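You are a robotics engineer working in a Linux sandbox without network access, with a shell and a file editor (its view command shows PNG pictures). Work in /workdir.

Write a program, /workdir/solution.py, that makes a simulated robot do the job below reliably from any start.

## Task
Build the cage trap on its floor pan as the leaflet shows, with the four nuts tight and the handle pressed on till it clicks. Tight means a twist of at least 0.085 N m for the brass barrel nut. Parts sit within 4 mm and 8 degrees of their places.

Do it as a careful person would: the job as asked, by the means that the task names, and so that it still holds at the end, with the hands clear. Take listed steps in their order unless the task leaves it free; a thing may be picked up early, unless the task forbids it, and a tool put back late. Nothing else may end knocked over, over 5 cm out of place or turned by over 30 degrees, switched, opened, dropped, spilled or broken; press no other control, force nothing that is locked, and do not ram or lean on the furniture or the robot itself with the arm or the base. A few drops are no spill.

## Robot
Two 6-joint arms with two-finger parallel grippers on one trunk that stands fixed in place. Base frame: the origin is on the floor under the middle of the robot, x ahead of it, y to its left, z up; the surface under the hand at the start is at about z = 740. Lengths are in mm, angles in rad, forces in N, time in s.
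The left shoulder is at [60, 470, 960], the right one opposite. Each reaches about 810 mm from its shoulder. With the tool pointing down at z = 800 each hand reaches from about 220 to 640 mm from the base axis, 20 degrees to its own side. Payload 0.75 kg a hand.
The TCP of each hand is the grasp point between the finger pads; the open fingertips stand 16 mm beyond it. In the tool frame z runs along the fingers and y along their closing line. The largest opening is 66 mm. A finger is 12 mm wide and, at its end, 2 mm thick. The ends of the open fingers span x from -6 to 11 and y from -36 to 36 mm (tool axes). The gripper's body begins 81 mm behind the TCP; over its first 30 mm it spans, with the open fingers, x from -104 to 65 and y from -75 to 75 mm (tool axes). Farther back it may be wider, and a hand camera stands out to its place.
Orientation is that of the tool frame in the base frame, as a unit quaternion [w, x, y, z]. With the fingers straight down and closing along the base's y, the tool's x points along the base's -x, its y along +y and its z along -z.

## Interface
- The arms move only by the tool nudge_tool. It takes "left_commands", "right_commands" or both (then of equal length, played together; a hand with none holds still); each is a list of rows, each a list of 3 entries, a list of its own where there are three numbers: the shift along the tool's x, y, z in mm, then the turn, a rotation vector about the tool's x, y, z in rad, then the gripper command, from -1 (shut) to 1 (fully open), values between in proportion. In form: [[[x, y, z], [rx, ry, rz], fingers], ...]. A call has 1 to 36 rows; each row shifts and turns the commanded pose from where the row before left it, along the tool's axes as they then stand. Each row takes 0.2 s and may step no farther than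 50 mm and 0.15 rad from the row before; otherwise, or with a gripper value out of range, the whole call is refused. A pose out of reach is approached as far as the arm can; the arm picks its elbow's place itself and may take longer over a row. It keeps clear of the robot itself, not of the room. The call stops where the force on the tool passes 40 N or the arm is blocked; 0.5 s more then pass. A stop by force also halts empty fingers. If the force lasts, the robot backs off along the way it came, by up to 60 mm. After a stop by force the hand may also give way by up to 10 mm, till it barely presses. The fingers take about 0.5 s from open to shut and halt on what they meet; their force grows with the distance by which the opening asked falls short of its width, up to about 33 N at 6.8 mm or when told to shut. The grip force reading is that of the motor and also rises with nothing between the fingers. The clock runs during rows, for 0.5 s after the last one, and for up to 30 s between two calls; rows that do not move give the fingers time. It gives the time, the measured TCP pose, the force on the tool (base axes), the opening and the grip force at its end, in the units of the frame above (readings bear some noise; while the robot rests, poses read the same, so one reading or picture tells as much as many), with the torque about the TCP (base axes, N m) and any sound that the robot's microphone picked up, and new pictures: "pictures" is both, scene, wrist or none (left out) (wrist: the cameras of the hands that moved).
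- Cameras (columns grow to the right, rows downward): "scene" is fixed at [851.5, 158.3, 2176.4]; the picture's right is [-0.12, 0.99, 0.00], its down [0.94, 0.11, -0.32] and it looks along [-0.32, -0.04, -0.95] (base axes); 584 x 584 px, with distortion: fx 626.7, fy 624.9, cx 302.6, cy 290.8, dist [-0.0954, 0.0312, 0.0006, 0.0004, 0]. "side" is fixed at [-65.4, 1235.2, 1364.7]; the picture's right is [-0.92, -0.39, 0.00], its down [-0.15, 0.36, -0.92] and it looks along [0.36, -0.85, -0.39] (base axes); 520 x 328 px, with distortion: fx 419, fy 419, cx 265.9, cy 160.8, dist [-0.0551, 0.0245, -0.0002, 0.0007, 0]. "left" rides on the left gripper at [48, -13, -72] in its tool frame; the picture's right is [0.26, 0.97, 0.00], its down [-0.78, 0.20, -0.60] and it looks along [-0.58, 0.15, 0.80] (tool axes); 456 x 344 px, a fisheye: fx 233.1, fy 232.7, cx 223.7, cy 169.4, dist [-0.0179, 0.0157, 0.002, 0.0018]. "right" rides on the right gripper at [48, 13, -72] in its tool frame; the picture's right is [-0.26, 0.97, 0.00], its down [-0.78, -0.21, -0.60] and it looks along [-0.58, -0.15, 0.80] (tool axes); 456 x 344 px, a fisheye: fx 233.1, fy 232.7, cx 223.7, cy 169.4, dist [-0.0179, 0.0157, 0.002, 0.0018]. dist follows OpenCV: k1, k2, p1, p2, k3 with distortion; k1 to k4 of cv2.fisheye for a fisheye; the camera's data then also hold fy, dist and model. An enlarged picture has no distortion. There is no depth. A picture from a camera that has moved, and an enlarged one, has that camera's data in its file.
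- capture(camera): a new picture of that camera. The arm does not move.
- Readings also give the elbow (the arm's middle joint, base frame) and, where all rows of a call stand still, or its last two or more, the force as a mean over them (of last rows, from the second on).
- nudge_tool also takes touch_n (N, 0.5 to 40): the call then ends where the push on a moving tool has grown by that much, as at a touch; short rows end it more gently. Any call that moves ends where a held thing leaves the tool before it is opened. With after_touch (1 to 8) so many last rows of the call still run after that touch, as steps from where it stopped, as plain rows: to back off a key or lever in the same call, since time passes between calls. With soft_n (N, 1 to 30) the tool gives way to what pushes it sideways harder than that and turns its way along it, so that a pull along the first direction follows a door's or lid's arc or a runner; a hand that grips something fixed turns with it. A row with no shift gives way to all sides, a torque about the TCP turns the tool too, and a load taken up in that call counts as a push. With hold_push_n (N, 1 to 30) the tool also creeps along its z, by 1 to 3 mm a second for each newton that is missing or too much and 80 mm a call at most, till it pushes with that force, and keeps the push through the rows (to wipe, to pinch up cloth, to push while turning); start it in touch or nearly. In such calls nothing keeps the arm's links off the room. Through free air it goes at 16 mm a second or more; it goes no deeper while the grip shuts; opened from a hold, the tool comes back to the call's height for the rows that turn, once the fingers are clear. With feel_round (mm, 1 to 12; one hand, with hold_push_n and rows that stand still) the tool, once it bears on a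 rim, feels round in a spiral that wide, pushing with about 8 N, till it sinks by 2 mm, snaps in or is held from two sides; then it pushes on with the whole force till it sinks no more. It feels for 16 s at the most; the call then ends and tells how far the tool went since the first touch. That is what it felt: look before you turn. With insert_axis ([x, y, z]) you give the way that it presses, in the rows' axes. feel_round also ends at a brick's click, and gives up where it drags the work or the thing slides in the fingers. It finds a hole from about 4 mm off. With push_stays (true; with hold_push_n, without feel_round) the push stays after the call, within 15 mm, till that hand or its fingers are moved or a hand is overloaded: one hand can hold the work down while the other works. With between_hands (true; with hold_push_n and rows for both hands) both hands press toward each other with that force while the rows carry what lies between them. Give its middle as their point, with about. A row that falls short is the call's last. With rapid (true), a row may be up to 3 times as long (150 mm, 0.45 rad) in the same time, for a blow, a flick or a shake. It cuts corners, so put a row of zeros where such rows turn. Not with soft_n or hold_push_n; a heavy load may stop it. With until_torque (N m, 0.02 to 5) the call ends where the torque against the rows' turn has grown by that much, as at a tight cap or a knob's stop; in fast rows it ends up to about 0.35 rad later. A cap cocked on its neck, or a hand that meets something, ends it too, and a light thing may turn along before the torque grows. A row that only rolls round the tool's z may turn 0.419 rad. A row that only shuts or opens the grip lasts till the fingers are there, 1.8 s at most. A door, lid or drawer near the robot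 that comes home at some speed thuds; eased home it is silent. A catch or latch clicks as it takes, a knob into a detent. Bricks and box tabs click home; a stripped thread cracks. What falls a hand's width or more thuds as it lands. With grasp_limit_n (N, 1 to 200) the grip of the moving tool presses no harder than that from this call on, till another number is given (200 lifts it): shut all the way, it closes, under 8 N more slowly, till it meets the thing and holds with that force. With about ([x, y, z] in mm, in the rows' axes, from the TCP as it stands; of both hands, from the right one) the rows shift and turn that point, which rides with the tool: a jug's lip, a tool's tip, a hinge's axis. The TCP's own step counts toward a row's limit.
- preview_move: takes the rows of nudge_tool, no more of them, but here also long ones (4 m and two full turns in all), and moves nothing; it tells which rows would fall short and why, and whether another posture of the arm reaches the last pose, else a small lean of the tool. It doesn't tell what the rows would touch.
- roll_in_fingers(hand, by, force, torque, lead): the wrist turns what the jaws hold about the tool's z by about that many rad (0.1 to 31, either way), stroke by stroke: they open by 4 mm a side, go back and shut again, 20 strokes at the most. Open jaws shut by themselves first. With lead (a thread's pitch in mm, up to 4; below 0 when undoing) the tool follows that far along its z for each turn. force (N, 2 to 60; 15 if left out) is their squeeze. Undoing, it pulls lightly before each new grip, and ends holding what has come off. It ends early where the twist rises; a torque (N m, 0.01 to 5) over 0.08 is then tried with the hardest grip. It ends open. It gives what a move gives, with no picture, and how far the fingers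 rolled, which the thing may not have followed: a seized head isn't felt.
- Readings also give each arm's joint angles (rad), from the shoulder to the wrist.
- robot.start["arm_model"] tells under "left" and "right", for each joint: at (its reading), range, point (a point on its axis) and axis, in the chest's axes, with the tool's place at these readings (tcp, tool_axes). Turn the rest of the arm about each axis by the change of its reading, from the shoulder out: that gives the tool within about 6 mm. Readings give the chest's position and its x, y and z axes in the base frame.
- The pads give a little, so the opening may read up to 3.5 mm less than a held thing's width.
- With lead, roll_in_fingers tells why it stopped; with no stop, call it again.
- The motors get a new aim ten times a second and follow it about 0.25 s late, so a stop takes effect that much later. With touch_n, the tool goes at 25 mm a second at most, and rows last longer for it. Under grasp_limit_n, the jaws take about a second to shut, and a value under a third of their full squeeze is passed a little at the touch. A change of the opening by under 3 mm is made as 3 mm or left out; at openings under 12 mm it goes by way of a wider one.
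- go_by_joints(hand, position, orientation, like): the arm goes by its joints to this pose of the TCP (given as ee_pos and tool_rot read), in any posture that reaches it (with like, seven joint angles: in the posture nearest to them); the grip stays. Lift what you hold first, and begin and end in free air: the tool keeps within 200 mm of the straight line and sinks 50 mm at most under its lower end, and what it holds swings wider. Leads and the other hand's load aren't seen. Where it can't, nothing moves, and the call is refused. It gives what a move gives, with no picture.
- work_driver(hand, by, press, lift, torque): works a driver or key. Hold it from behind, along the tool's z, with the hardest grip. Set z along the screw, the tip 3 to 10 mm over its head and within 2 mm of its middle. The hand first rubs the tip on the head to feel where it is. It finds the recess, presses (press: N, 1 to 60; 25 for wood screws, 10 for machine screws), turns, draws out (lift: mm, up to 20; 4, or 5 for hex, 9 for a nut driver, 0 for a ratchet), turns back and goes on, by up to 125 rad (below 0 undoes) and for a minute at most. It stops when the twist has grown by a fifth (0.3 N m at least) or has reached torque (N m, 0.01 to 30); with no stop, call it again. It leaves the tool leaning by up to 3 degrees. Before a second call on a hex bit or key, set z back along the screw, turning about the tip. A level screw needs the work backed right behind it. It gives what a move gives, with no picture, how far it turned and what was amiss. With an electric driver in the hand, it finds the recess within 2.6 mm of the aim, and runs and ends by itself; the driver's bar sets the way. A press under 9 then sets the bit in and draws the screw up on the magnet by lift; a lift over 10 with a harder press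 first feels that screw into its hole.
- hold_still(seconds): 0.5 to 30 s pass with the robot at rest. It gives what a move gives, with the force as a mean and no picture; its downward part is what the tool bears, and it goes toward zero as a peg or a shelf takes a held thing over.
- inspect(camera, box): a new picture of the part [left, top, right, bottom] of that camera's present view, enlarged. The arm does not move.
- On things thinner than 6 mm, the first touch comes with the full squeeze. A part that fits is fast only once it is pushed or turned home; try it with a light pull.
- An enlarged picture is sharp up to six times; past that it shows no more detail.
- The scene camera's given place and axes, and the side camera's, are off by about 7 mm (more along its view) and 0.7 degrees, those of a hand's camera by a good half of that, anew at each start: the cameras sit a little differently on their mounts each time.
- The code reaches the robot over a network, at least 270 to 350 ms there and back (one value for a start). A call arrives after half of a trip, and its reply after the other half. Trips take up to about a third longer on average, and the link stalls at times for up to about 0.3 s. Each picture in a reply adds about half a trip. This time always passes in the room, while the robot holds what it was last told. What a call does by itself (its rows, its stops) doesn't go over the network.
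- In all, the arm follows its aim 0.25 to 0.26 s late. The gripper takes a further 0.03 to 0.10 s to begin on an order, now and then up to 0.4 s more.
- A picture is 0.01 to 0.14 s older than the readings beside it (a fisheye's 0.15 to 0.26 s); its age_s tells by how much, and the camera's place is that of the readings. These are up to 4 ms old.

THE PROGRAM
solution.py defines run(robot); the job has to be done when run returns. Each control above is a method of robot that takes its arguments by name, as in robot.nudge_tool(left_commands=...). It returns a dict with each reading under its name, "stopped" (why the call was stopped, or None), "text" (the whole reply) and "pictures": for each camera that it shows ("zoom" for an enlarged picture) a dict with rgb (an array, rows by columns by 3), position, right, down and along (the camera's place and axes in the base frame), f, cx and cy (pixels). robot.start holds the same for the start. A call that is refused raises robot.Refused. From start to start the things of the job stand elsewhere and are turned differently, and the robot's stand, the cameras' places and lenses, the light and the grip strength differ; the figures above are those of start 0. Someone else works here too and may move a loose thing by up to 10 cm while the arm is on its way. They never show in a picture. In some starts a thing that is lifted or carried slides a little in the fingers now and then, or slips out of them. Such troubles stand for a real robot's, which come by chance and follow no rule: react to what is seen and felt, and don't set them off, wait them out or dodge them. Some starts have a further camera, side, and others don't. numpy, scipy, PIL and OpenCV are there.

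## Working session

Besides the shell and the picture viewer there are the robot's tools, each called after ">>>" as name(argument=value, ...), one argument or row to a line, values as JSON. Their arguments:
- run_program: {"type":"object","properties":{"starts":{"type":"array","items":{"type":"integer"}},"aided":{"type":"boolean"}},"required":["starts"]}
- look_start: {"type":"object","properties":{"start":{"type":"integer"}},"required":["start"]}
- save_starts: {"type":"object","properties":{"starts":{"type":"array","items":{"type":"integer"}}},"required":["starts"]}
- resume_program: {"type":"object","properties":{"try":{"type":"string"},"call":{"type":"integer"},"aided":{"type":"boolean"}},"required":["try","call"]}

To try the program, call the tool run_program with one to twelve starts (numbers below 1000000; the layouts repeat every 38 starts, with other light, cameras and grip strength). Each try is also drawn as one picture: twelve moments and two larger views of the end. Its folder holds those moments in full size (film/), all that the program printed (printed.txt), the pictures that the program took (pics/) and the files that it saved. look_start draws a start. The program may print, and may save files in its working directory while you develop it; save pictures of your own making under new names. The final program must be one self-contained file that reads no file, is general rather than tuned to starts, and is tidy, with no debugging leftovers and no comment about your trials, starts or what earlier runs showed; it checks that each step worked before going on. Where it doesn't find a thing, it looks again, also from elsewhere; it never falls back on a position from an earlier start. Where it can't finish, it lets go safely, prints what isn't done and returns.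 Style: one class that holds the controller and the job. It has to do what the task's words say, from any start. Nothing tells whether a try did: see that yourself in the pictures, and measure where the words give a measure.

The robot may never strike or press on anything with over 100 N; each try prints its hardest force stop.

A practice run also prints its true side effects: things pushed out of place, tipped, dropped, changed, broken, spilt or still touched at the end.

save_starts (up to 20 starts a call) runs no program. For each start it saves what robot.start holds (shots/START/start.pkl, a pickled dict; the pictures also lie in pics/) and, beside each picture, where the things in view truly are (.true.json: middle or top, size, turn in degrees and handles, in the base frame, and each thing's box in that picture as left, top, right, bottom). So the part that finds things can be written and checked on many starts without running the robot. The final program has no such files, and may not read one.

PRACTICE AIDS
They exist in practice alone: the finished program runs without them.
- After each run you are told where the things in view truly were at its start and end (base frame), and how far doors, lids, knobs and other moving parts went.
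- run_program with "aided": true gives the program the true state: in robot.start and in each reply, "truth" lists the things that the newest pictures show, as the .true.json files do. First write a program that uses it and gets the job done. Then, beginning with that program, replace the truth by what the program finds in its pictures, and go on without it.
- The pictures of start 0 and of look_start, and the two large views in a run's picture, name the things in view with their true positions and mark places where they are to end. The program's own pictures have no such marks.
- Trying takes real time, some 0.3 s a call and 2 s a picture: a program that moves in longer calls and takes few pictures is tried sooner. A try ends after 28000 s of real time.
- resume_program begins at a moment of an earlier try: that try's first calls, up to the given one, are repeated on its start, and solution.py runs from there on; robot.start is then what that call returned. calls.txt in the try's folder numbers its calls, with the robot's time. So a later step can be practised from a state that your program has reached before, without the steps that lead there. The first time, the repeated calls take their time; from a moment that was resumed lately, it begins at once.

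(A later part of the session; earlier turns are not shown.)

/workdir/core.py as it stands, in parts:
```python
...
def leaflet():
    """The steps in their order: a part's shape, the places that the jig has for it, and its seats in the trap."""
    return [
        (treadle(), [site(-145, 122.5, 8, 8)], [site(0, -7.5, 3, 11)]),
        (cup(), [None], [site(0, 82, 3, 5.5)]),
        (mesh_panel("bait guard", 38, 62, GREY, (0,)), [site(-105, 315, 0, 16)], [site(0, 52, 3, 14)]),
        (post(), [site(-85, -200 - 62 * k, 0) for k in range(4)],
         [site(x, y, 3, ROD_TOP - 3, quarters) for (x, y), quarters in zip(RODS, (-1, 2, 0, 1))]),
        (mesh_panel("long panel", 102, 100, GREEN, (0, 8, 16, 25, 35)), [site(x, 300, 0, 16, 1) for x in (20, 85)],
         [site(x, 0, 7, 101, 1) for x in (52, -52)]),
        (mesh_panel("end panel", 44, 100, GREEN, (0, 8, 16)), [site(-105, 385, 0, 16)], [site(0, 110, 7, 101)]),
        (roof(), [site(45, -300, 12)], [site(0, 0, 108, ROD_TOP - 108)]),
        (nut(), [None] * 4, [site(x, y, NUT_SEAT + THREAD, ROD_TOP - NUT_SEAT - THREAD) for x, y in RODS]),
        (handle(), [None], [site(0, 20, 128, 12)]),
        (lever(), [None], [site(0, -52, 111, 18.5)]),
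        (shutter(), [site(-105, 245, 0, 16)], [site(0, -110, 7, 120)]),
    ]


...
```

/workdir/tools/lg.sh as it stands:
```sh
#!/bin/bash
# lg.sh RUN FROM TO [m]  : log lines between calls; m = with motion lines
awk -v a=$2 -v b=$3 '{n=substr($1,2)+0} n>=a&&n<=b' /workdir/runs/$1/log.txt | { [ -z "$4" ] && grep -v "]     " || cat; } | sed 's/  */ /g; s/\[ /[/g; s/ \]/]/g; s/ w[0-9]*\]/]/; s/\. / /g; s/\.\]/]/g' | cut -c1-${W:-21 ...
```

```bash
cd /workdir && W=170 tools/lg.sh 017_start6 255 470 | grep -v "saved" | sed 's/observe <genexpr>/gauge/; s/long panel/LP/g'
```

```text
[256 t419] gauge corner post True match 0.6 0.61 982 step [-1.21 -0 1.1 1.76 -3.46 3.86] at [-51.31 -104.57 191.23] true [-51 -104 191]
[261 t424] gauge corner post True match 0.61 0.61 994 step [-1.14 0.71 -0.16 3.26 1.74 -0.42] at [-50.25 -105.76 175.2] true [-50 -106 175]
[265 t431] gauge corner post True match 0.6 0.6 977 step [-1.54 -0.02 -0.16 1.13 -1.61 2.72] at [-49.46 -106.72 165.42] true [-50 -107 165]
[277 t449] observe put corner post True match 0.59 0.59 1018 step [0.35 0.07 0.24 0.91 -0.2 -8.46] at [-48.65 -106.93 55.74] true [-49 -107 55]
[277 t449] ===== LP [52 0 7]
[277 t449] PLAN LP left pinch [39.59 0 84] z [-0 -0.61 -0.79] -> [52 0 7] [-0 -0.61 -0.79] q [-0.46 0.99 0.78 -0.57 1.19 -1.74] drop 0 cost 2.63 room 0 cpu 0.2
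[279 t454] observe take LP True match 0.63 0.69 272 step [-1.85 0.15 -12.8 -78.71 -0.72 16.49] at [18.15 300.15 37.2] true [20 300 50]
[279 t454] RECOVER RuntimeError: the LP has shifted
[279 t454] PLAN LP left pinch [39.59 0 84] z [0.01 -0.67 -0.74] -> [52 0 7] [-0 -0.61 -0.79] q [-0.46 0.99 0.78 -0.57 1.19 -1.74] drop 0 cost 2.7 room 0 cpu 0.14
[281 t456] observe take LP True match 0.66 0.64 279 step [-0.87 -0.77 -0.98 -42.04 12.53 3.85] at [17.28 299.37 36.23] true [20 300 50]
[284 t461] shut left (3, 200) 2.0 32.9 F [2.9 0.6 0.5] [0.05 -0.07 -0.15]
[289 t473] gauge LP True match 0.48 0.79 696 step [-0.29 2.75 10.73 176.16 6.06 5.84] at [53.9 4.54 187.25] true [54 4 188]
[295 t480] gauge LP True match 0.79 0.78 606 step [0.53 -1.5 1.54 -0.59 -2.56 1.9] at [50.78 -0.91 148.27] true [51 -1 149]
[302 t490] gauge LP True match 0.78 0.78 481 step [-0.27 -0.8 0.27 6.61 6.3 -10.09] at [53.47 -1.81 75.94] true [54 -2 76]
[306 t496] gauge LP True match 0.78 0.78 472 step [-0.09 -0.2 -0.42 12.81 10.69 -2.48] at [53.78 -2.01 76.25] true [54 -2 77]
[310 t502] gauge LP True match 0.78 0.78 471 step [0.31 0.16 -0.54 13.57 7.05 2.92] at [53.62 -1.24 76.89] true [54 -2 77]
[314 t509] gauge LP True match 0.78 0.78 470 step [0.21 -1.2 -0.41 11.36 1.32 -0.44] at [53.99 -2.17 77.66] true [54 -2 78]
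[318 t515] gauge LP True match 0.78 0.79 455 step [0.24 0.5 -0.45 18.42 -1.22 3.32] at [53.51 -1.2 78.71] true [54 -2 79]
[322 t521] gauge LP True match 0.79 0.8 480 step [-0.02 -0.39 -0.59 16.57 -0.02 -2.64] at [54.11 -1.98 79.63] true [54 -2 80]
[326 t528] gauge LP True match 0.8 0.79 491 step [0.24 -0.33 -0.69 17.28 -10.93 3.15] at [53.41 -1.82 80.49] true [54 -2 81]
[330 t537] RECOVER RuntimeError: the LP sticks 25 mm above its place
[330 t537] PLAN LP left pinch [42.39 0.14 65.62] z [0.03 -0.81 -0.58] -> air [-90.87 -36.05 227.91] [0.05 -0.8 -0.6] q [-0.59 0.29 1.47 -0.84 1 -1.73] drop 0 cost
[336 t546] observe take LP True match 0.79 0.69 1070 step [0.63 0.33 -0.08 8.64 -13.75 13.02] at [-91.98 -36.61 277.46] true [-92 -36 278]
[339 t553] shut right (3, 200) 2.0 33.2 F [-2.9 -1.7 0.2] [-0.12 -0.01 -0.02]
[341 t556] PLAN LP right pinch [-86.34 0 83.72] z [-0.04 0.87 -0.5] -> [52 0 32] [0 0.87 -0.5] q [0.49 1.05 0.78 1.07 1.06 -1.56] drop 25 cost 5.96 room 0 cpu 0.0
[346 t568] gauge LP True match 0.69 0.77 755 step [-0.63 1.35 -0.21 6.49 4.28 0.1] at [51.89 -0.31 174.02] true [52 -1 175]
[355 t579] gauge LP True match 0.77 0.77 794 step [-1.17 1.36 2.24 22.37 1.75 4.25] at [53.06 1.76 154.04] true [53 1 155]
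[361 t586] gauge LP True match 0.47 0.37 574 step [-0.05 2.75 5.93 51.66 -7.67 8.14] at [59.89 -5.11 109.06] true [56 -2 127]
[363 t591] RECOVER RuntimeError: the LP has missed its way in
[363 t591] PLAN LP right pinch [-87.31 3.02 79.2] z [0 0.85 -0.52] -> [52 0 42] [-0 0.82 -0.57] q [0.5 1.03 0.74 0.95 1.08 -1.45] drop 35 cost 6.68 room 0 cpu 0.0
[366 t592] gauge LP True match 0.28 0.75 715 step [-3.57 7.72 18.51 255.37 10.11 3.31] at [45.63 11.17 187.57] true [45 8 188]
[374 t602] gauge LP True match 0.75 0.74 783 step [-0.43 -0.37 -0.42 -2.55 10.98 -6.69] at [57.19 1.02 148.52] true [56 -1 150]
[376 t606] RECOVER RuntimeError: the LP has missed its way in
[376 t606] PLAN LP right pinch [-87.94 0.94 84.81] z [0.09 0.68 -0.72] -> air [-125.22 -97.7 196.31] [0.03 0.65 -0.76] q [0.58 0.11 1.63 0.63 1.06 -1.19] drop 0 c
[377 t610] RECOVER RuntimeError: the left arm has no free way
[378 t612] PLAN LP right pinch [-87.94 0.94 84.81] z [0.04 0.66 -0.75] -> air [-212.02 26.53 245.62] [-0.17 0.63 -0.76] q [0.85 0.36 1.11 0.58 1.31 -1.05] drop 0 
[385 t628] observe take LP True match 0.66 0.65 1046 step [-1.99 -1.52 -0.16 30.12 -3.84 12.47] at [-216.74 26.93 294.35] true [-216 27 299]
[388 t635] shut left (3, 200) 2.0 33.8 F [0.3 -0.6 2.3] [-0.01 0.05 -0.05]
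[390 t639] PLAN LP left pinch [38.24 0 84.23] z [0.17 -0.56 -0.81] -> [52 0 7] [-0 -0.61 -0.79] q [-0.46 1 0.77 -0.57 1.2 -1.74] drop 0 cost 4.61 room 0 cpu 0.05
[394 t646] gauge LP True match 0.65 0.79 635 step [0.07 1.65 4.2 -2.35 1.94 1.95] at [54.52 0.7 178.63] true [54 0 179]
[402 t655] gauge LP True match 0.79 0.76 597 step [0.19 -0.88 0.59 1.77 0.61 0.8] at [53.26 0.02 152.21] true [53 -1 153]
[405 t658] gauge LP True match 0.76 0.78 591 step [0.11 -0.86 0.54 0.55 2.01 -1.98] at [53.95 -0.1 145.41] true [54 -1 146]
[409 t664] gauge LP True match 0.78 0.76 575 step [-0.02 -0.35 0.01 1.78 4.73 3.23] at [54.13 -0.45 137.55] true [54 -1 138]
[420 t682] observe put LP True match 0.76 0.74 550 step [1.05 0 -0.34 -0.69 -4.49 4.81] at [53.05 0 56.66] true [53 -1 57]
[420 t682] ===== LP [-52 0 7]
[420 t682] PLAN LP left pinch [0 0 84] z [-0 -0.38 -0.92] -> [-52 0 7] [-0 -0.38 -0.92] q [-0.69 0.75 1.14 -0.29 1.07 -2.02] drop 0 cost 0.83 room 0 cpu 0.03
[422 t686] observe take LP True match 0.74 0.68 287 step [0.02 -0.82 -0.96 6.89 0.75 -4.08] at [85.02 299.18 49.04] true [85 300 50]
[426 t692] shut left (3, 200) 2.0 32.6 F [0.2 0.1 2.3] [0.03 -0.12 0.05]
[430 t698] gauge LP True match 0.68 0.79 585 step [0.13 1.59 1.91 -6.05 6.7 12.37] at [-51.37 3.51 174.61] true [-51 3 175]
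[434 t703] gauge LP True match 0.79 0.8 619 step [0.18 -0.15 -0.12 -0.46 -2.07 -1.57] at [-51.08 -0.48 147.61] true [-51 -1 148]
[444 t718] observe put LP True match 0.8 0.76 454 step [1.81 0 -0.57 0.4 1.36 1.96] at [-50.19 0 56.43] true [-50 -2 57]
[444 t718] ===== end panel [0 110 7]
[444 t718] PLAN end panel left pinch [0 0 84] z [0.13 0 -0.99] -> [0 110 7] [0.13 0 -0.99] q [-0.62 0.76 1.07 0.15 1.25 -0.56] drop 0 cost 0.6 room 0 cpu 0.02
[446 t722] observe take end panel True match 0.76 0.67 249 step [-0.19 0.4 -0.92 -1.91 4.44 3.01] at [-105.19 385.4 49.08] true [-105 385 50]
[450 t728] shut left (3, 200) 1.8 32.7 F [2.6 0.8 0.1] [0.04 -0.13 0.03]
[455 t738] gauge end panel True match 0.67 0.69 653 step [-0.81 -0.53 2.75 0.32 -3.3 12.45] at [-1.35 107.3 173.91] true [-1 107 174]
[463 t747] gauge end panel True match 0.63 0.63 594 step [-3.07 -0.04 -2.42 -2.36 -32.19 -5.22] at [-2.75 107.38 149.06] true [-2 109 147]
```

```bash
cd /workdir && W=190 tools/lg.sh 017_start6 290 309 m | sed 's/observe <genexpr>/gauge/; s/long panel/LP/g'; W=190 tools/lg.sh 017_start6 347 360 m | sed 's/observe <genexpr>/gauge/; s/long panel/LP/g'; cp runs/017_start6/dbg/0302* /tmp/a.jpg
```

```text
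[290 t476] l glide<offer<put 6 at [52.48 40.32 184.98] miss [0.3 -1.2 3.5 -2.8 -7.6 -5.1] F [0.3 0.3 -0.2] [0.08 0.03 -0.03] o 2.0 part [52.57 -3.84 120.67]
[291 t477] l settle<offer<put 1 at [53.78 42.17 184.94] miss [1.6 0.7 3.5 -4.1 -5.7 -0.7] F [1.7 -0.2 -0.8] [0.07 -0.09 0.03] o 2.0 part [53.95 -2.06 120.68]
[292 t478] l settle<offer<put 1 at [52.68 41.47 180.68] miss [0.5 -0 -0.8 -1 -0.5 4.3] F [4.6 -1.4 -0.9] [0.02 0.05 -0.08] o 2.0 part [52.73 -2.57 116.29]
[293 t480] l offer<put 8 at [50.66 41.39 163.15] miss [-1.5 0.6 -2.4 -2.2 8.6 -2.3] F [-4 1.9 0.1] [0.04 0.08 -0.01] o 2.0 part [49.82 0.48 96.73]
[295 t480] gauge LP True match 0.79 0.78 606 step [0.53 -1.5 1.54 -0.59 -2.56 1.9] at [50.78 -0.91 148.27] true [51 -1 149]
[296 t483] l glide<lower<put 4 at [51.02 42.4 147.38] miss [-0.8 0.5 -1.1 3.3 2 -1.4] F [0.3 -0.1 0.3] [0.07 0.1 -0.1] o 2.0 part [51.06 0.71 82.03]
[297 t485] l glide<lower<put 4 at [51.97 41.89 131.33] miss [0.2 -0 -0.9 0.8 1.5 -0.1] F [0.4 0.3 0.9] [0.08 0.05 -0.06] o 2.0 part [52.09 0.04 66.09]
[298 t487] l glide<lower<put 4 at [51.79 42.42 113.96] miss [0 0.5 -2.3 2.8 1.9 4.1] F [-1.8 1.6 0.2] [0.06 0.04 -0.06] o 2.0 part [52.06 0.7 48.63]
[299 t488] l glide<lower<put 4 at [51.05 42.78 95.51] miss [-0.7 0.9 -3.3 2.5 3.2 5.4] F [-1.3 -0.2 1.3] [0.09 0.11 -0.02] o 2.0 part [51.29 1.04 30.2]
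[300 t490] l glide<lower<put 4 at [53.11 41.03 90.49] miss [1.3 -0.9 10.1 -9.4 -0.9 9.2] F [-8.2 5.9 10.9] [0.86 0.19 0.01] o 2.0 part [53.78 -1.48 25.68]
[302 t490] gauge LP True match 0.78 0.78 481 step [-0.27 -0.8 0.27 6.61 6.3 -10.09] at [53.47 -1.81 75.94] true [54 -2 76]
[303 t495] l feel_round<lower<put 13 at [51.78 40.81 90.75] miss [0.1 -1.4 2.9 -5.6 -7 -1.2] F [-2.5 1.1 3.7] [0.21 0.04 -0.02] o 2.0 part [52.5 -1.74 26.05]
[304 t496] l glide<lower<put 4 at [53.28 40.57 91.06] miss [1.6 -1.6 15.1 -12.9 -7.4 3.5] F [-10.4 7.9 17.5] [1.34 0.37 -0.2] o 2.0 part [54.23 -2.45 26.67]
[306 t496] gauge LP True match 0.78 0.78 472 step [-0.09 -0.2 -0.42 12.81 10.69 -2.48] at [53.78 -2.01 76.25] true [54 -2 77]
[307 t501] l feel_round<lower<put 13 at [51.26 41 91.59] miss [-0.4 -1.2 3.3 -4.5 -10.6 2.3] F [-0.6 1.2 2.7] [0.07 0.13 -0.18] o 2.0 part [52.36 -1.5 26.72]
[308 t502] l glide<lower<put 4 at [52.78 41 91.94] miss [1.1 -1.2 15.2 -13.1 -5.3 3.3] F [-8.4 6.7 15] [1.27 0.5 -0.32] o 2.0 part [53.58 -2.06 27.44]
[347 t571] r glide<offer<put 2 at [51.07 -82.79 203.83] miss [-0.6 2.5 -2.4 -1 4 3.1] F [-6 -3.2 -0.7] [0.02 -0.03 -0.09] o 2.0 part [50.76 -0.13 114.56]
[348 t572] r settle<offer<put 1 at [53.85 -87.87 208.25] miss [2.2 -2.6 2.1 0.1 -8.6 -3.9] F [8.3 4.7 0] [-0.14 0.02 0.01] o 2.0 part [55.25 -5.11 119.09]
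[349 t573] r settle<offer<put 1 at [49.44 -83.58 205.97] miss [-2.2 1.7 -0.2 1.3 -1.7 3.3] F [1 -0.2 0.8] [-0.07 0 0.01] o 2.0 part [49.63 -0.7 116.9]
[350 t574] r settle<offer<put 1 at [51.44 -86.47 201.55] miss [-0.3 -1.2 -4.6 -4.5 11.3 -1.8] F [-4.9 -2.5 -0.5] [0.15 -0.03 -0.07] o 2.0 part [50.89 -4.11 112]
[351 t575] r settle<offer<put 1 at [52.88 -84.78 207.78] miss [1.2 0.5 1.6 0.5 -4.2 -1.8] F [0.2 -0.2 -0.3] [-0.02 0.01 0.01] o 2.0 part [53.72 -1.98 118.64]
[352 t578] r offer<put 8 at [52.78 -86.12 189.61] miss [1.1 0.9 5.6 6.6 -8 -7.1] F [8.2 2.5 0.7] [0.22 0.03 0.06] o 2.0 part [54.39 1.46 105.18]
[353 t579] r glide<lower<put 2 at [53.28 -86.83 186.28] miss [1.6 0.2 2.1 6.1 -5.5 -5.1] F [-5.5 -2.5 1.5] [0.31 -0.05 -0.03] o 2.0 part [54.5 0.7 101.8]
[355 t579] gauge LP True match 0.77 0.77 794 step [-1.17 1.36 2.24 22.37 1.75 4.25] at [53.06 1.76 154.04] true [53 1 155]
[356 t581] r glide<lower<put 3 at [53.61 -87.87 177.69] miss [2 -0.5 3.2 12 -0.3 -10.4] F [0.7 0.3 2.5] [0.27 0.1 0.06] o 2.0 part [54.93 0.56 93.28]
[357 t583] r glide<lower<put 3 at [55.01 -91.65 162.34] miss [3.4 -4.2 -1.4 0.4 0.5 -11.2] F [1.8 -1.9 2.2] [0.24 0.08 0.11] o 2.0 part [56.32 -4.21 76.92]
[358 t585] r glide<lower<put 4 at [57.5 -94.43 148.13] miss [5.9 -7 0.7 0.3 5.3 -15.5] F [-5 -6.9 3.8] [0.17 0.16 0.17] o 2.0 part [58.78 -6.99 62.69]
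[359 t586] r glide<lower<put 4 at [58.18 -95.49 138.04] miss [6.6 -8.1 4.9 6.4 12.2 -20.8] F [-9.9 -10.4 6.9] [0.04 0.16 0.11] o 2.1 part [59.34 -7.54 53.13]
```

View /tmp/a.jpg

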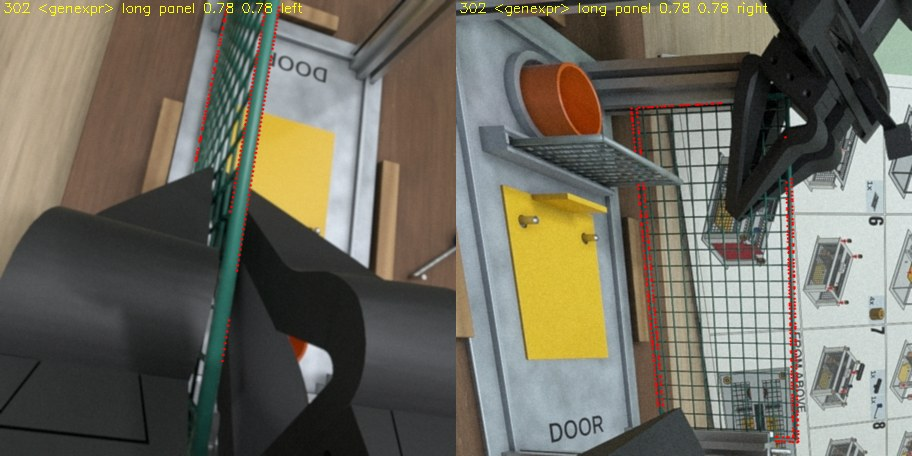

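```bash
cd /workdir && W=160 tools/lg.sh 017_start6 470 720 | grep -v "saved" | sed 's/observe <genexpr>/gauge/; s/long panel/LP/g; s/observe //'
```

```text
[472 t759] gauge end panel True match 0.63 0.73 165 step [0.32 1.48 -2.36 14.65 2.84 -3.49] at [1 109.58 57.24] true [1 109 57]
[477 t767] put end panel True match 0.73 0.78 358 step [-1.2 -1.3 0.49 5.36 -1.96 6.49] at [-1.2 108.7 57.49] true [1 109 57]
[477 t767] ===== roof [0 0 108]
[477 t767] PLAN roof right pinch [0 7 13] z [-0 0.61 -0.79] -> air [-233.88 -58.33 211.17] [-0.02 0.61 -0.79] q [0.99 0.26 1.6 0.5 0.82 2.23] drop 0 cost 4.05 r
[479 t772] take roof True match 0.78 0.69 821 step [0.48 -0.53 0.26 -1.93 0.99 -1.28] at [45.48 -300.53 28.01] true [45 -300 28]
[482 t777] shut right (16, 200) 15.5 32.9 F [-3.8 -0.6 0.9] [0.21 0.23 0.1]
[489 t787] take roof True match 0.64 0.64 2053 step [-1.02 -0.85 0.21 -2.66 -6.28 4.52] at [-236.19 -59.58 222.35] true [-236 -59 223]
[492 t795] shut left (16, 200) 15.5 32.9 F [-1.5 3.6 0] [0.02 -0.01 -0.04]
[494 t798] PLAN roof left pinch [0 32.19 11.49] z [0.02 -0.61 -0.79] -> [0 0 108] [0 -0.61 -0.8] q [-0.52 0.76 1.12 -0.59 1.08 1.42] drop 0 cost 0.83 room 0 cpu
[498 t804] gauge roof True match 0.64 0.67 1238 step [0.41 -0.37 -1.41 1.43 6.49 4.14] at [2.67 0.56 147.29] true [3 0 148]
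[510 t819] put roof True match 0.67 0.68 1598 step [-0.18 -0.41 -0.04 0.06 5.78 5.26] at [-0.18 -0.41 123.71] true [0 0 124]
[510 t819] ===== nut [52 110 116.3]
[510 t819] PLAN nut left pinch [0 0 10] z [0.3 -0.53 -0.79] -> [52 110 116.3] [0.61 -0 -0.79] q [-0.68 0.62 1.35 0.67 0.76 -0.95] drop 0 cost 1.3 room 0 cpu 0.8
[513 t828] take nut True match 0.55 0.57 203 step [-0.84 1.57 -0.19 1.63 3.15 6.09] at [-177.94 -201.59 7.82] true [-177 -203 8]
[517 t835] shut left (14, 200) 12.0 32.5 F [2.4 -5.5 0.9] [0.07 0.03 0.03]
[522 t846] gauge nut True match 0.6 0.59 201 step [1.37 -0.34 -1.23 2.14 4.84 -0.92] at [54.05 109.89 142.54] true [54 110 142]
[530 t855] put nut True match 0.6 0.6 337 step [-0.18 0.83 -0.41 2.32 9.95 2.37] at [51.82 110.83 123.89] true [52 111 124]
[533 t858] measure nut False match 0.27 0.27 351 step [0 0 0 0 0 0] at [51.82 110.83 123.89] true [52 111 124]
[546 t894] measure nut True match 0.48 0.49 339 step [3.59 -0.13 -2.08 32.51 9.7 -2.41] at [55.41 110.7 121.81] true [53 110 123]
[562 t933] measure nut True match 0.47 0.47 345 step [-0.19 -0.06 -0.63 -3 -1.6 -0.17] at [55.22 110.64 121.18] true [53 110 122]
[578 t971] measure nut True match 0.49 0.5 341 step [-0.1 0.1 -0.92 -3.99 -8.27 -0.41] at [55.12 110.74 120.26] true [53 110 121]
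[594 t1009] measure nut True match 0.47 0.47 351 step [0.05 0.19 -1.16 1.7 7.66 1.06] at [55.16 110.93 119.1] true [54 111 120]
[599 t1016] shut left (14, 200) 12.7 32.5 F [8.8 -7.1 -0.1] [-0.04 0.04 0.02]
[613 t1040] measure nut True match 0.51 0.51 340 step [0.2 0.34 -0.54 -0.76 -2.67 0.02] at [55.36 111.27 118.56] true [53 111 119]
[617 t1046] shut left (14, 200) 12.7 32.8 F [-4.4 2.5 0.1] [-0.12 -0.14 -0.06]
[635 t1074] measure nut True match 0.47 0.48 336 step [0.06 -0.07 -0.23 2.11 -3.56 -0.06] at [55.43 111.19 118.34] true [53 111 119]
[640 t1081] shut left (14, 200) 12.7 33.5 F [-3.8 3.8 2] [-0.1 -0.15 -0.05]
[649 t1093] ===== nut [52 -110 116.3]
[649 t1093] PLAN nut right pinch [0 0 10] z [0.25 -0.43 -0.87] -> [52 -110 116.3] [0.35 0.35 -0.87] q [0.68 0.87 0.84 0.04 0.94 -0.14] drop 0 cost 0.9 room 0 cp
[651 t1098] take nut True match 0.55 0.58 206 step [0.2 0.41 1.65 12.59 -0.74 368.54] at [-86.7 -426.57 9.44] true [-43 -410 8]
[651 t1098] RECOVER RuntimeError: the nut has shifted
[651 t1098] PLAN nut right pinch [0 0 10] z [-0 -0.5 -0.87] -> [52 -110 116.3] [0.35 0.35 -0.87] q [0.68 0.87 0.84 0.04 0.94 -0.14] drop 0 cost 0.98 room 0 cpu 
[653 t1101] take nut True match 0.56 0.56 204 step [0.39 0.02 1.46 11.36 2.45 -329.31] at [-42.47 -409.91 9.41] true [-43 -410 8]
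[653 t1101] RECOVER RuntimeError: the nut has shifted
[653 t1101] PLAN nut right pinch [0 0 10] z [0.3 -0.53 -0.79] -> [52 -110 116.3] [0.53 0.3 -0.79] q [0.74 0.78 1.06 -0.23 0.69 0.32] drop 0 cost 1.02 room 0 cpu
[655 t1104] take nut True match 0.6 0.61 202 step [0.47 -0.24 0.28 2.18 2.83 -38.58] at [-160.62 -326.17 8.31] true [-161 -326 8]
[658 t1109] shut right (14, 200) 12.2 32.8 F [0.1 1.6 1.5] [-0.04 0.01 -0.06]
[663 t1118] gauge nut True match 0.5 0.51 239 step [-0.53 0.47 -5.44 -5.56 -7.76 3.45] at [52.25 -109.21 138.85] true [53 -109 137]
[671 t1126] gauge nut True match 0.56 0.56 232 step [0.32 0.74 -0 2.71 -1.9 -0.18] at [54.27 -107.87 131.11] true [55 -107 130]
[675 t1132] gauge nut True match 0.53 0.53 233 step [-0.34 0.66 0.19 0.43 0.4 0.02] at [53.76 -107.66 130.92] true [54 -107 130]
[680 t1140] put nut True match 0.61 0.62 356 step [0.96 -0.02 0.36 -2.78 9.78 -1.42] at [52.96 -110.02 124.66] true [53 -110 124]
[683 t1144] measure nut True match 0.57 0.57 352 step [0.17 0.08 0.06 -0.25 -0.41 1.27] at [53.13 -109.94 124.72] true [53 -110 124]
[698 t1194] measure nut True match 0.57 0.56 357 step [-0.95 -1.89 -1.39 2.86 -6.81 -0.01] at [52.18 -111.83 123.33] true [52 -111 123]
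[712 t1240] measure nut True match 0.54 0.56 347 step [-0.22 0.12 -0.9 -2.18 -0.15 0.28] at [51.96 -111.7 122.43] true [52 -111 121]
```

```bash
cd /workdir && wc -l src/*.py && cat /tmp/m1.txt | tail -60
```

```text
  215 src/a_head.py
  293 src/b_kit.py
  271 src/c_motion.py
  201 src/d_vision.py
   50 src/e_calib.py
  129 src/f_find.py
  179 src/g_plan.py
  312 src/h_job.py
 1650 total
Trying again, since the right arm has no free way.
Trying again, since the right arm has no free way.
Trying again, since the right arm has no free way.
5 (100, -100) FAILED sim 923 calls 410 pics 150 cpu 29 plan 13 route 13  |trea L3 |cup Rdown~0.19/-1.5 ERR[the right arm has no free way] R ERR[the right arm has no free way] Rdown ERR[the right arm has no free way] R ERR[the right arm has no free way] R ERR[the right arm has no free way] Rdown ERR[the right arm has no free way] R ERR[the right arm has no free way] FAIL[the bait cup does not get to its place] |guar L ERR[the right arm has no free way] L |post Rdown[handle] Rdown L,  R,  R,  R |pane Lair R25,  L |pane L |roof R |nut Rdown L (l1.4/45),  R (r2.1/38),  R (l2.5/23),  R (r5.2/0) |hand Rdown R6.0 |leve R |shut Lair R
7 (0, -50) OK sim 838 calls 361 pics 136 cpu 10 plan 5 route 2  |trea L |cup R |guar L |post Rdown L,  R,  R,  R |pane L,  L |pane L |roof R |nut R (l5.2/0),  R (r2.1/8),  R (l5.2/0),  R (r5.2/0) |hand R6.0 |leve R |shut Lair R
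8 (0, -50) OK sim 837 calls 367 pics 141 cpu 11 plan 7 route 2  |trea L |cup L |guar L |post Rdown[lever] Rdown L,  R,  R,  R |pane L,  L |pane L |roof R |nut L (l3.0/8),  R (r3.0/8),  R (l5.2/0),  R (r5.6/0) |hand R6.0 |leve R |shut Lair R
Trying again, since the left arm has no free way.
Trying again, since the left arm has no free way.
9 (50, -100) OK sim 950 calls 405 pics 154 cpu 25 plan 18 route 5  |trea L3 |cup R |guar L |post Ldown~0.03/-5.3[lever] ERR[the left arm has no free way] Ldown~0.06/-4.5[lever] ERR[the left arm has no free way] Ldown~0.06/-4.5[lever] Rdown L,  R,  R,  R |pane Lair R,  L |pane L |roof R |nut R (l2.0/45),  R (r2.4/15),  R (l5.6/0),  R (r5.2/0) |hand Rdown R6.0 |leve Ldown R |shut Lair R
Trying again, since there is no way to bring the lever to its place.
Trying again, since there is no way to bring the lever to its place.
Trying again, since there is no way to bring the lever to its place.
Trying again, since there is no way to bring the lever to its place.
Trying again, since there is no way to bring the lever to its place.
Trying again, since there is no way to bring the lever to its place.
Trying again, since there is no way to bring the lever to its place.
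10 (50, -100) FAILED sim 910 calls 389 pics 145 cpu 28 plan 10 route 3  |trea R |cup R |guar L |post Rair~0.14/0.0[handle] Ldown[handle] Rdown[handle] Rdown L,  R,  R,  R |pane Lair R,  L |pane L |roof R |nut R (l2.0/45),  R (r2.2/15),  R (l5.2/0),  R (r5.2/0) |hand R6.0 |leve ERR[no way lever]++++++ FAIL[the lever does not get to its place] |shut Lair R
11 (50, 0) OK sim 857 calls 384 pics 146 cpu 12 plan 8 route 2  |trea L3 |cup L |guar L |post Rdown[nut] Rdown L,  R,  Rdown L,  R |pane L,  L |pane L |roof Rair L |nut L (l2.1/8),  R (r1.7/38),  R (l5.2/0),  R (r3.0/8) |hand L6.0 |leve R |shut L
Trying again, since no hand can turn the nut.
Trying again, since no hand can turn the nut.
Trying again, since no hand can turn the nut.
Trying again, since no hand can turn the nut.
Trying again, since no hand can turn the nut.
Trying again, since no hand can turn the nut.
Trying again, since no hand can turn the nut.
12 (150, 0) FAILED sim 1335 calls 609 pics 300 cpu 35 plan 27 route 3  |trea L3 |cup L3 |guar L |post Rdown[handle] Rdown[handle] Rdown[handle] Rdown[handle] Rdown[handle] Rdown L,  Rdown R,  Rdown L,  R |pane Ldown Ldown Ldown Ldown Ldown Ldown Ldown Ldown Ldown Ldown Ldown Ldown Ldown Ldown Ldown Ldown Ldown FAIL[the long panel does not get to its place],  Lair~0.28/-0.6 R16 |pane L |roof Rair L |nut Rdown L (l1.6/45),  R ERR[no hand can turn the nut]++++++ FAIL[the nut does not get to its place],  Rdown L (l2.1/8),  R (r1.6/38) |hand Rdown L6.0 |leve R |shut Lair R
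13 (100, -50) OK sim 938 calls 407 pics 156 cpu 24 plan 12 route 3  |trea L3 |cup Rdown L |guar L |post Rdown~0.13/0.0[nut] Rdown Rdown[handle] L,  R,  Rdown L,  R |pane L16,  L |pane L |roof R |nut L (l1.8/30),  R (r1.6/38),  R (l5.2/0),  R (r2.7/8) |hand L6.0 |leve R |shut Lair R
Trying again, since the left arm has no free way.
Trying again, since the left arm has no free way.
Trying again, since the left arm has no free way.
Trying again, since the left arm has no free way.
Trying again, since the left arm has no free way.
Trying again, since the left arm has no free way.
Trying again, since the left arm has no free way.
Trying again, since the left arm has no free way.
Trying again, since survey.
Trying again, since survey.
Trying again, since survey.
Trying again, since survey.
Trying again, since survey.
Trying again, since survey.
Trying again, since survey.
Traceback (most recent call last):
  File "/workdir/tools/mock.py", line 100, in trial
    try: b.assemble(); break
         ~~~~~~~~~~^^
  File "/workdir/core.py", line 1628, in assemble
    raise RuntimeError(f"the {seat.shape.name} does not get to its place")
RuntimeError: the lever does not get to its place

During handling of the above exception, another exception occurred:

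Traceback (most recent call last):
  File "/workdir/tools/mock.py", line 108, in <module>
    v=[int(x) for x in a.split(',')]; trial(v[0],v[1:] or None)
                                      ~~~~~^^^^^^^^^^^^^^^^^^^^
  File "/workdir/tools/mock.py", line 103, in trial
    p=seat.part or next((a.held for a in b.arms if a.held),None) or b.spares(seat.shape)[0]; p.pose=seat.pose; seat.part=p; seat.done=True
                                                                    ~~~~~~~~~~~~~~~~~~~~^^^
IndexError: list index out of range
```

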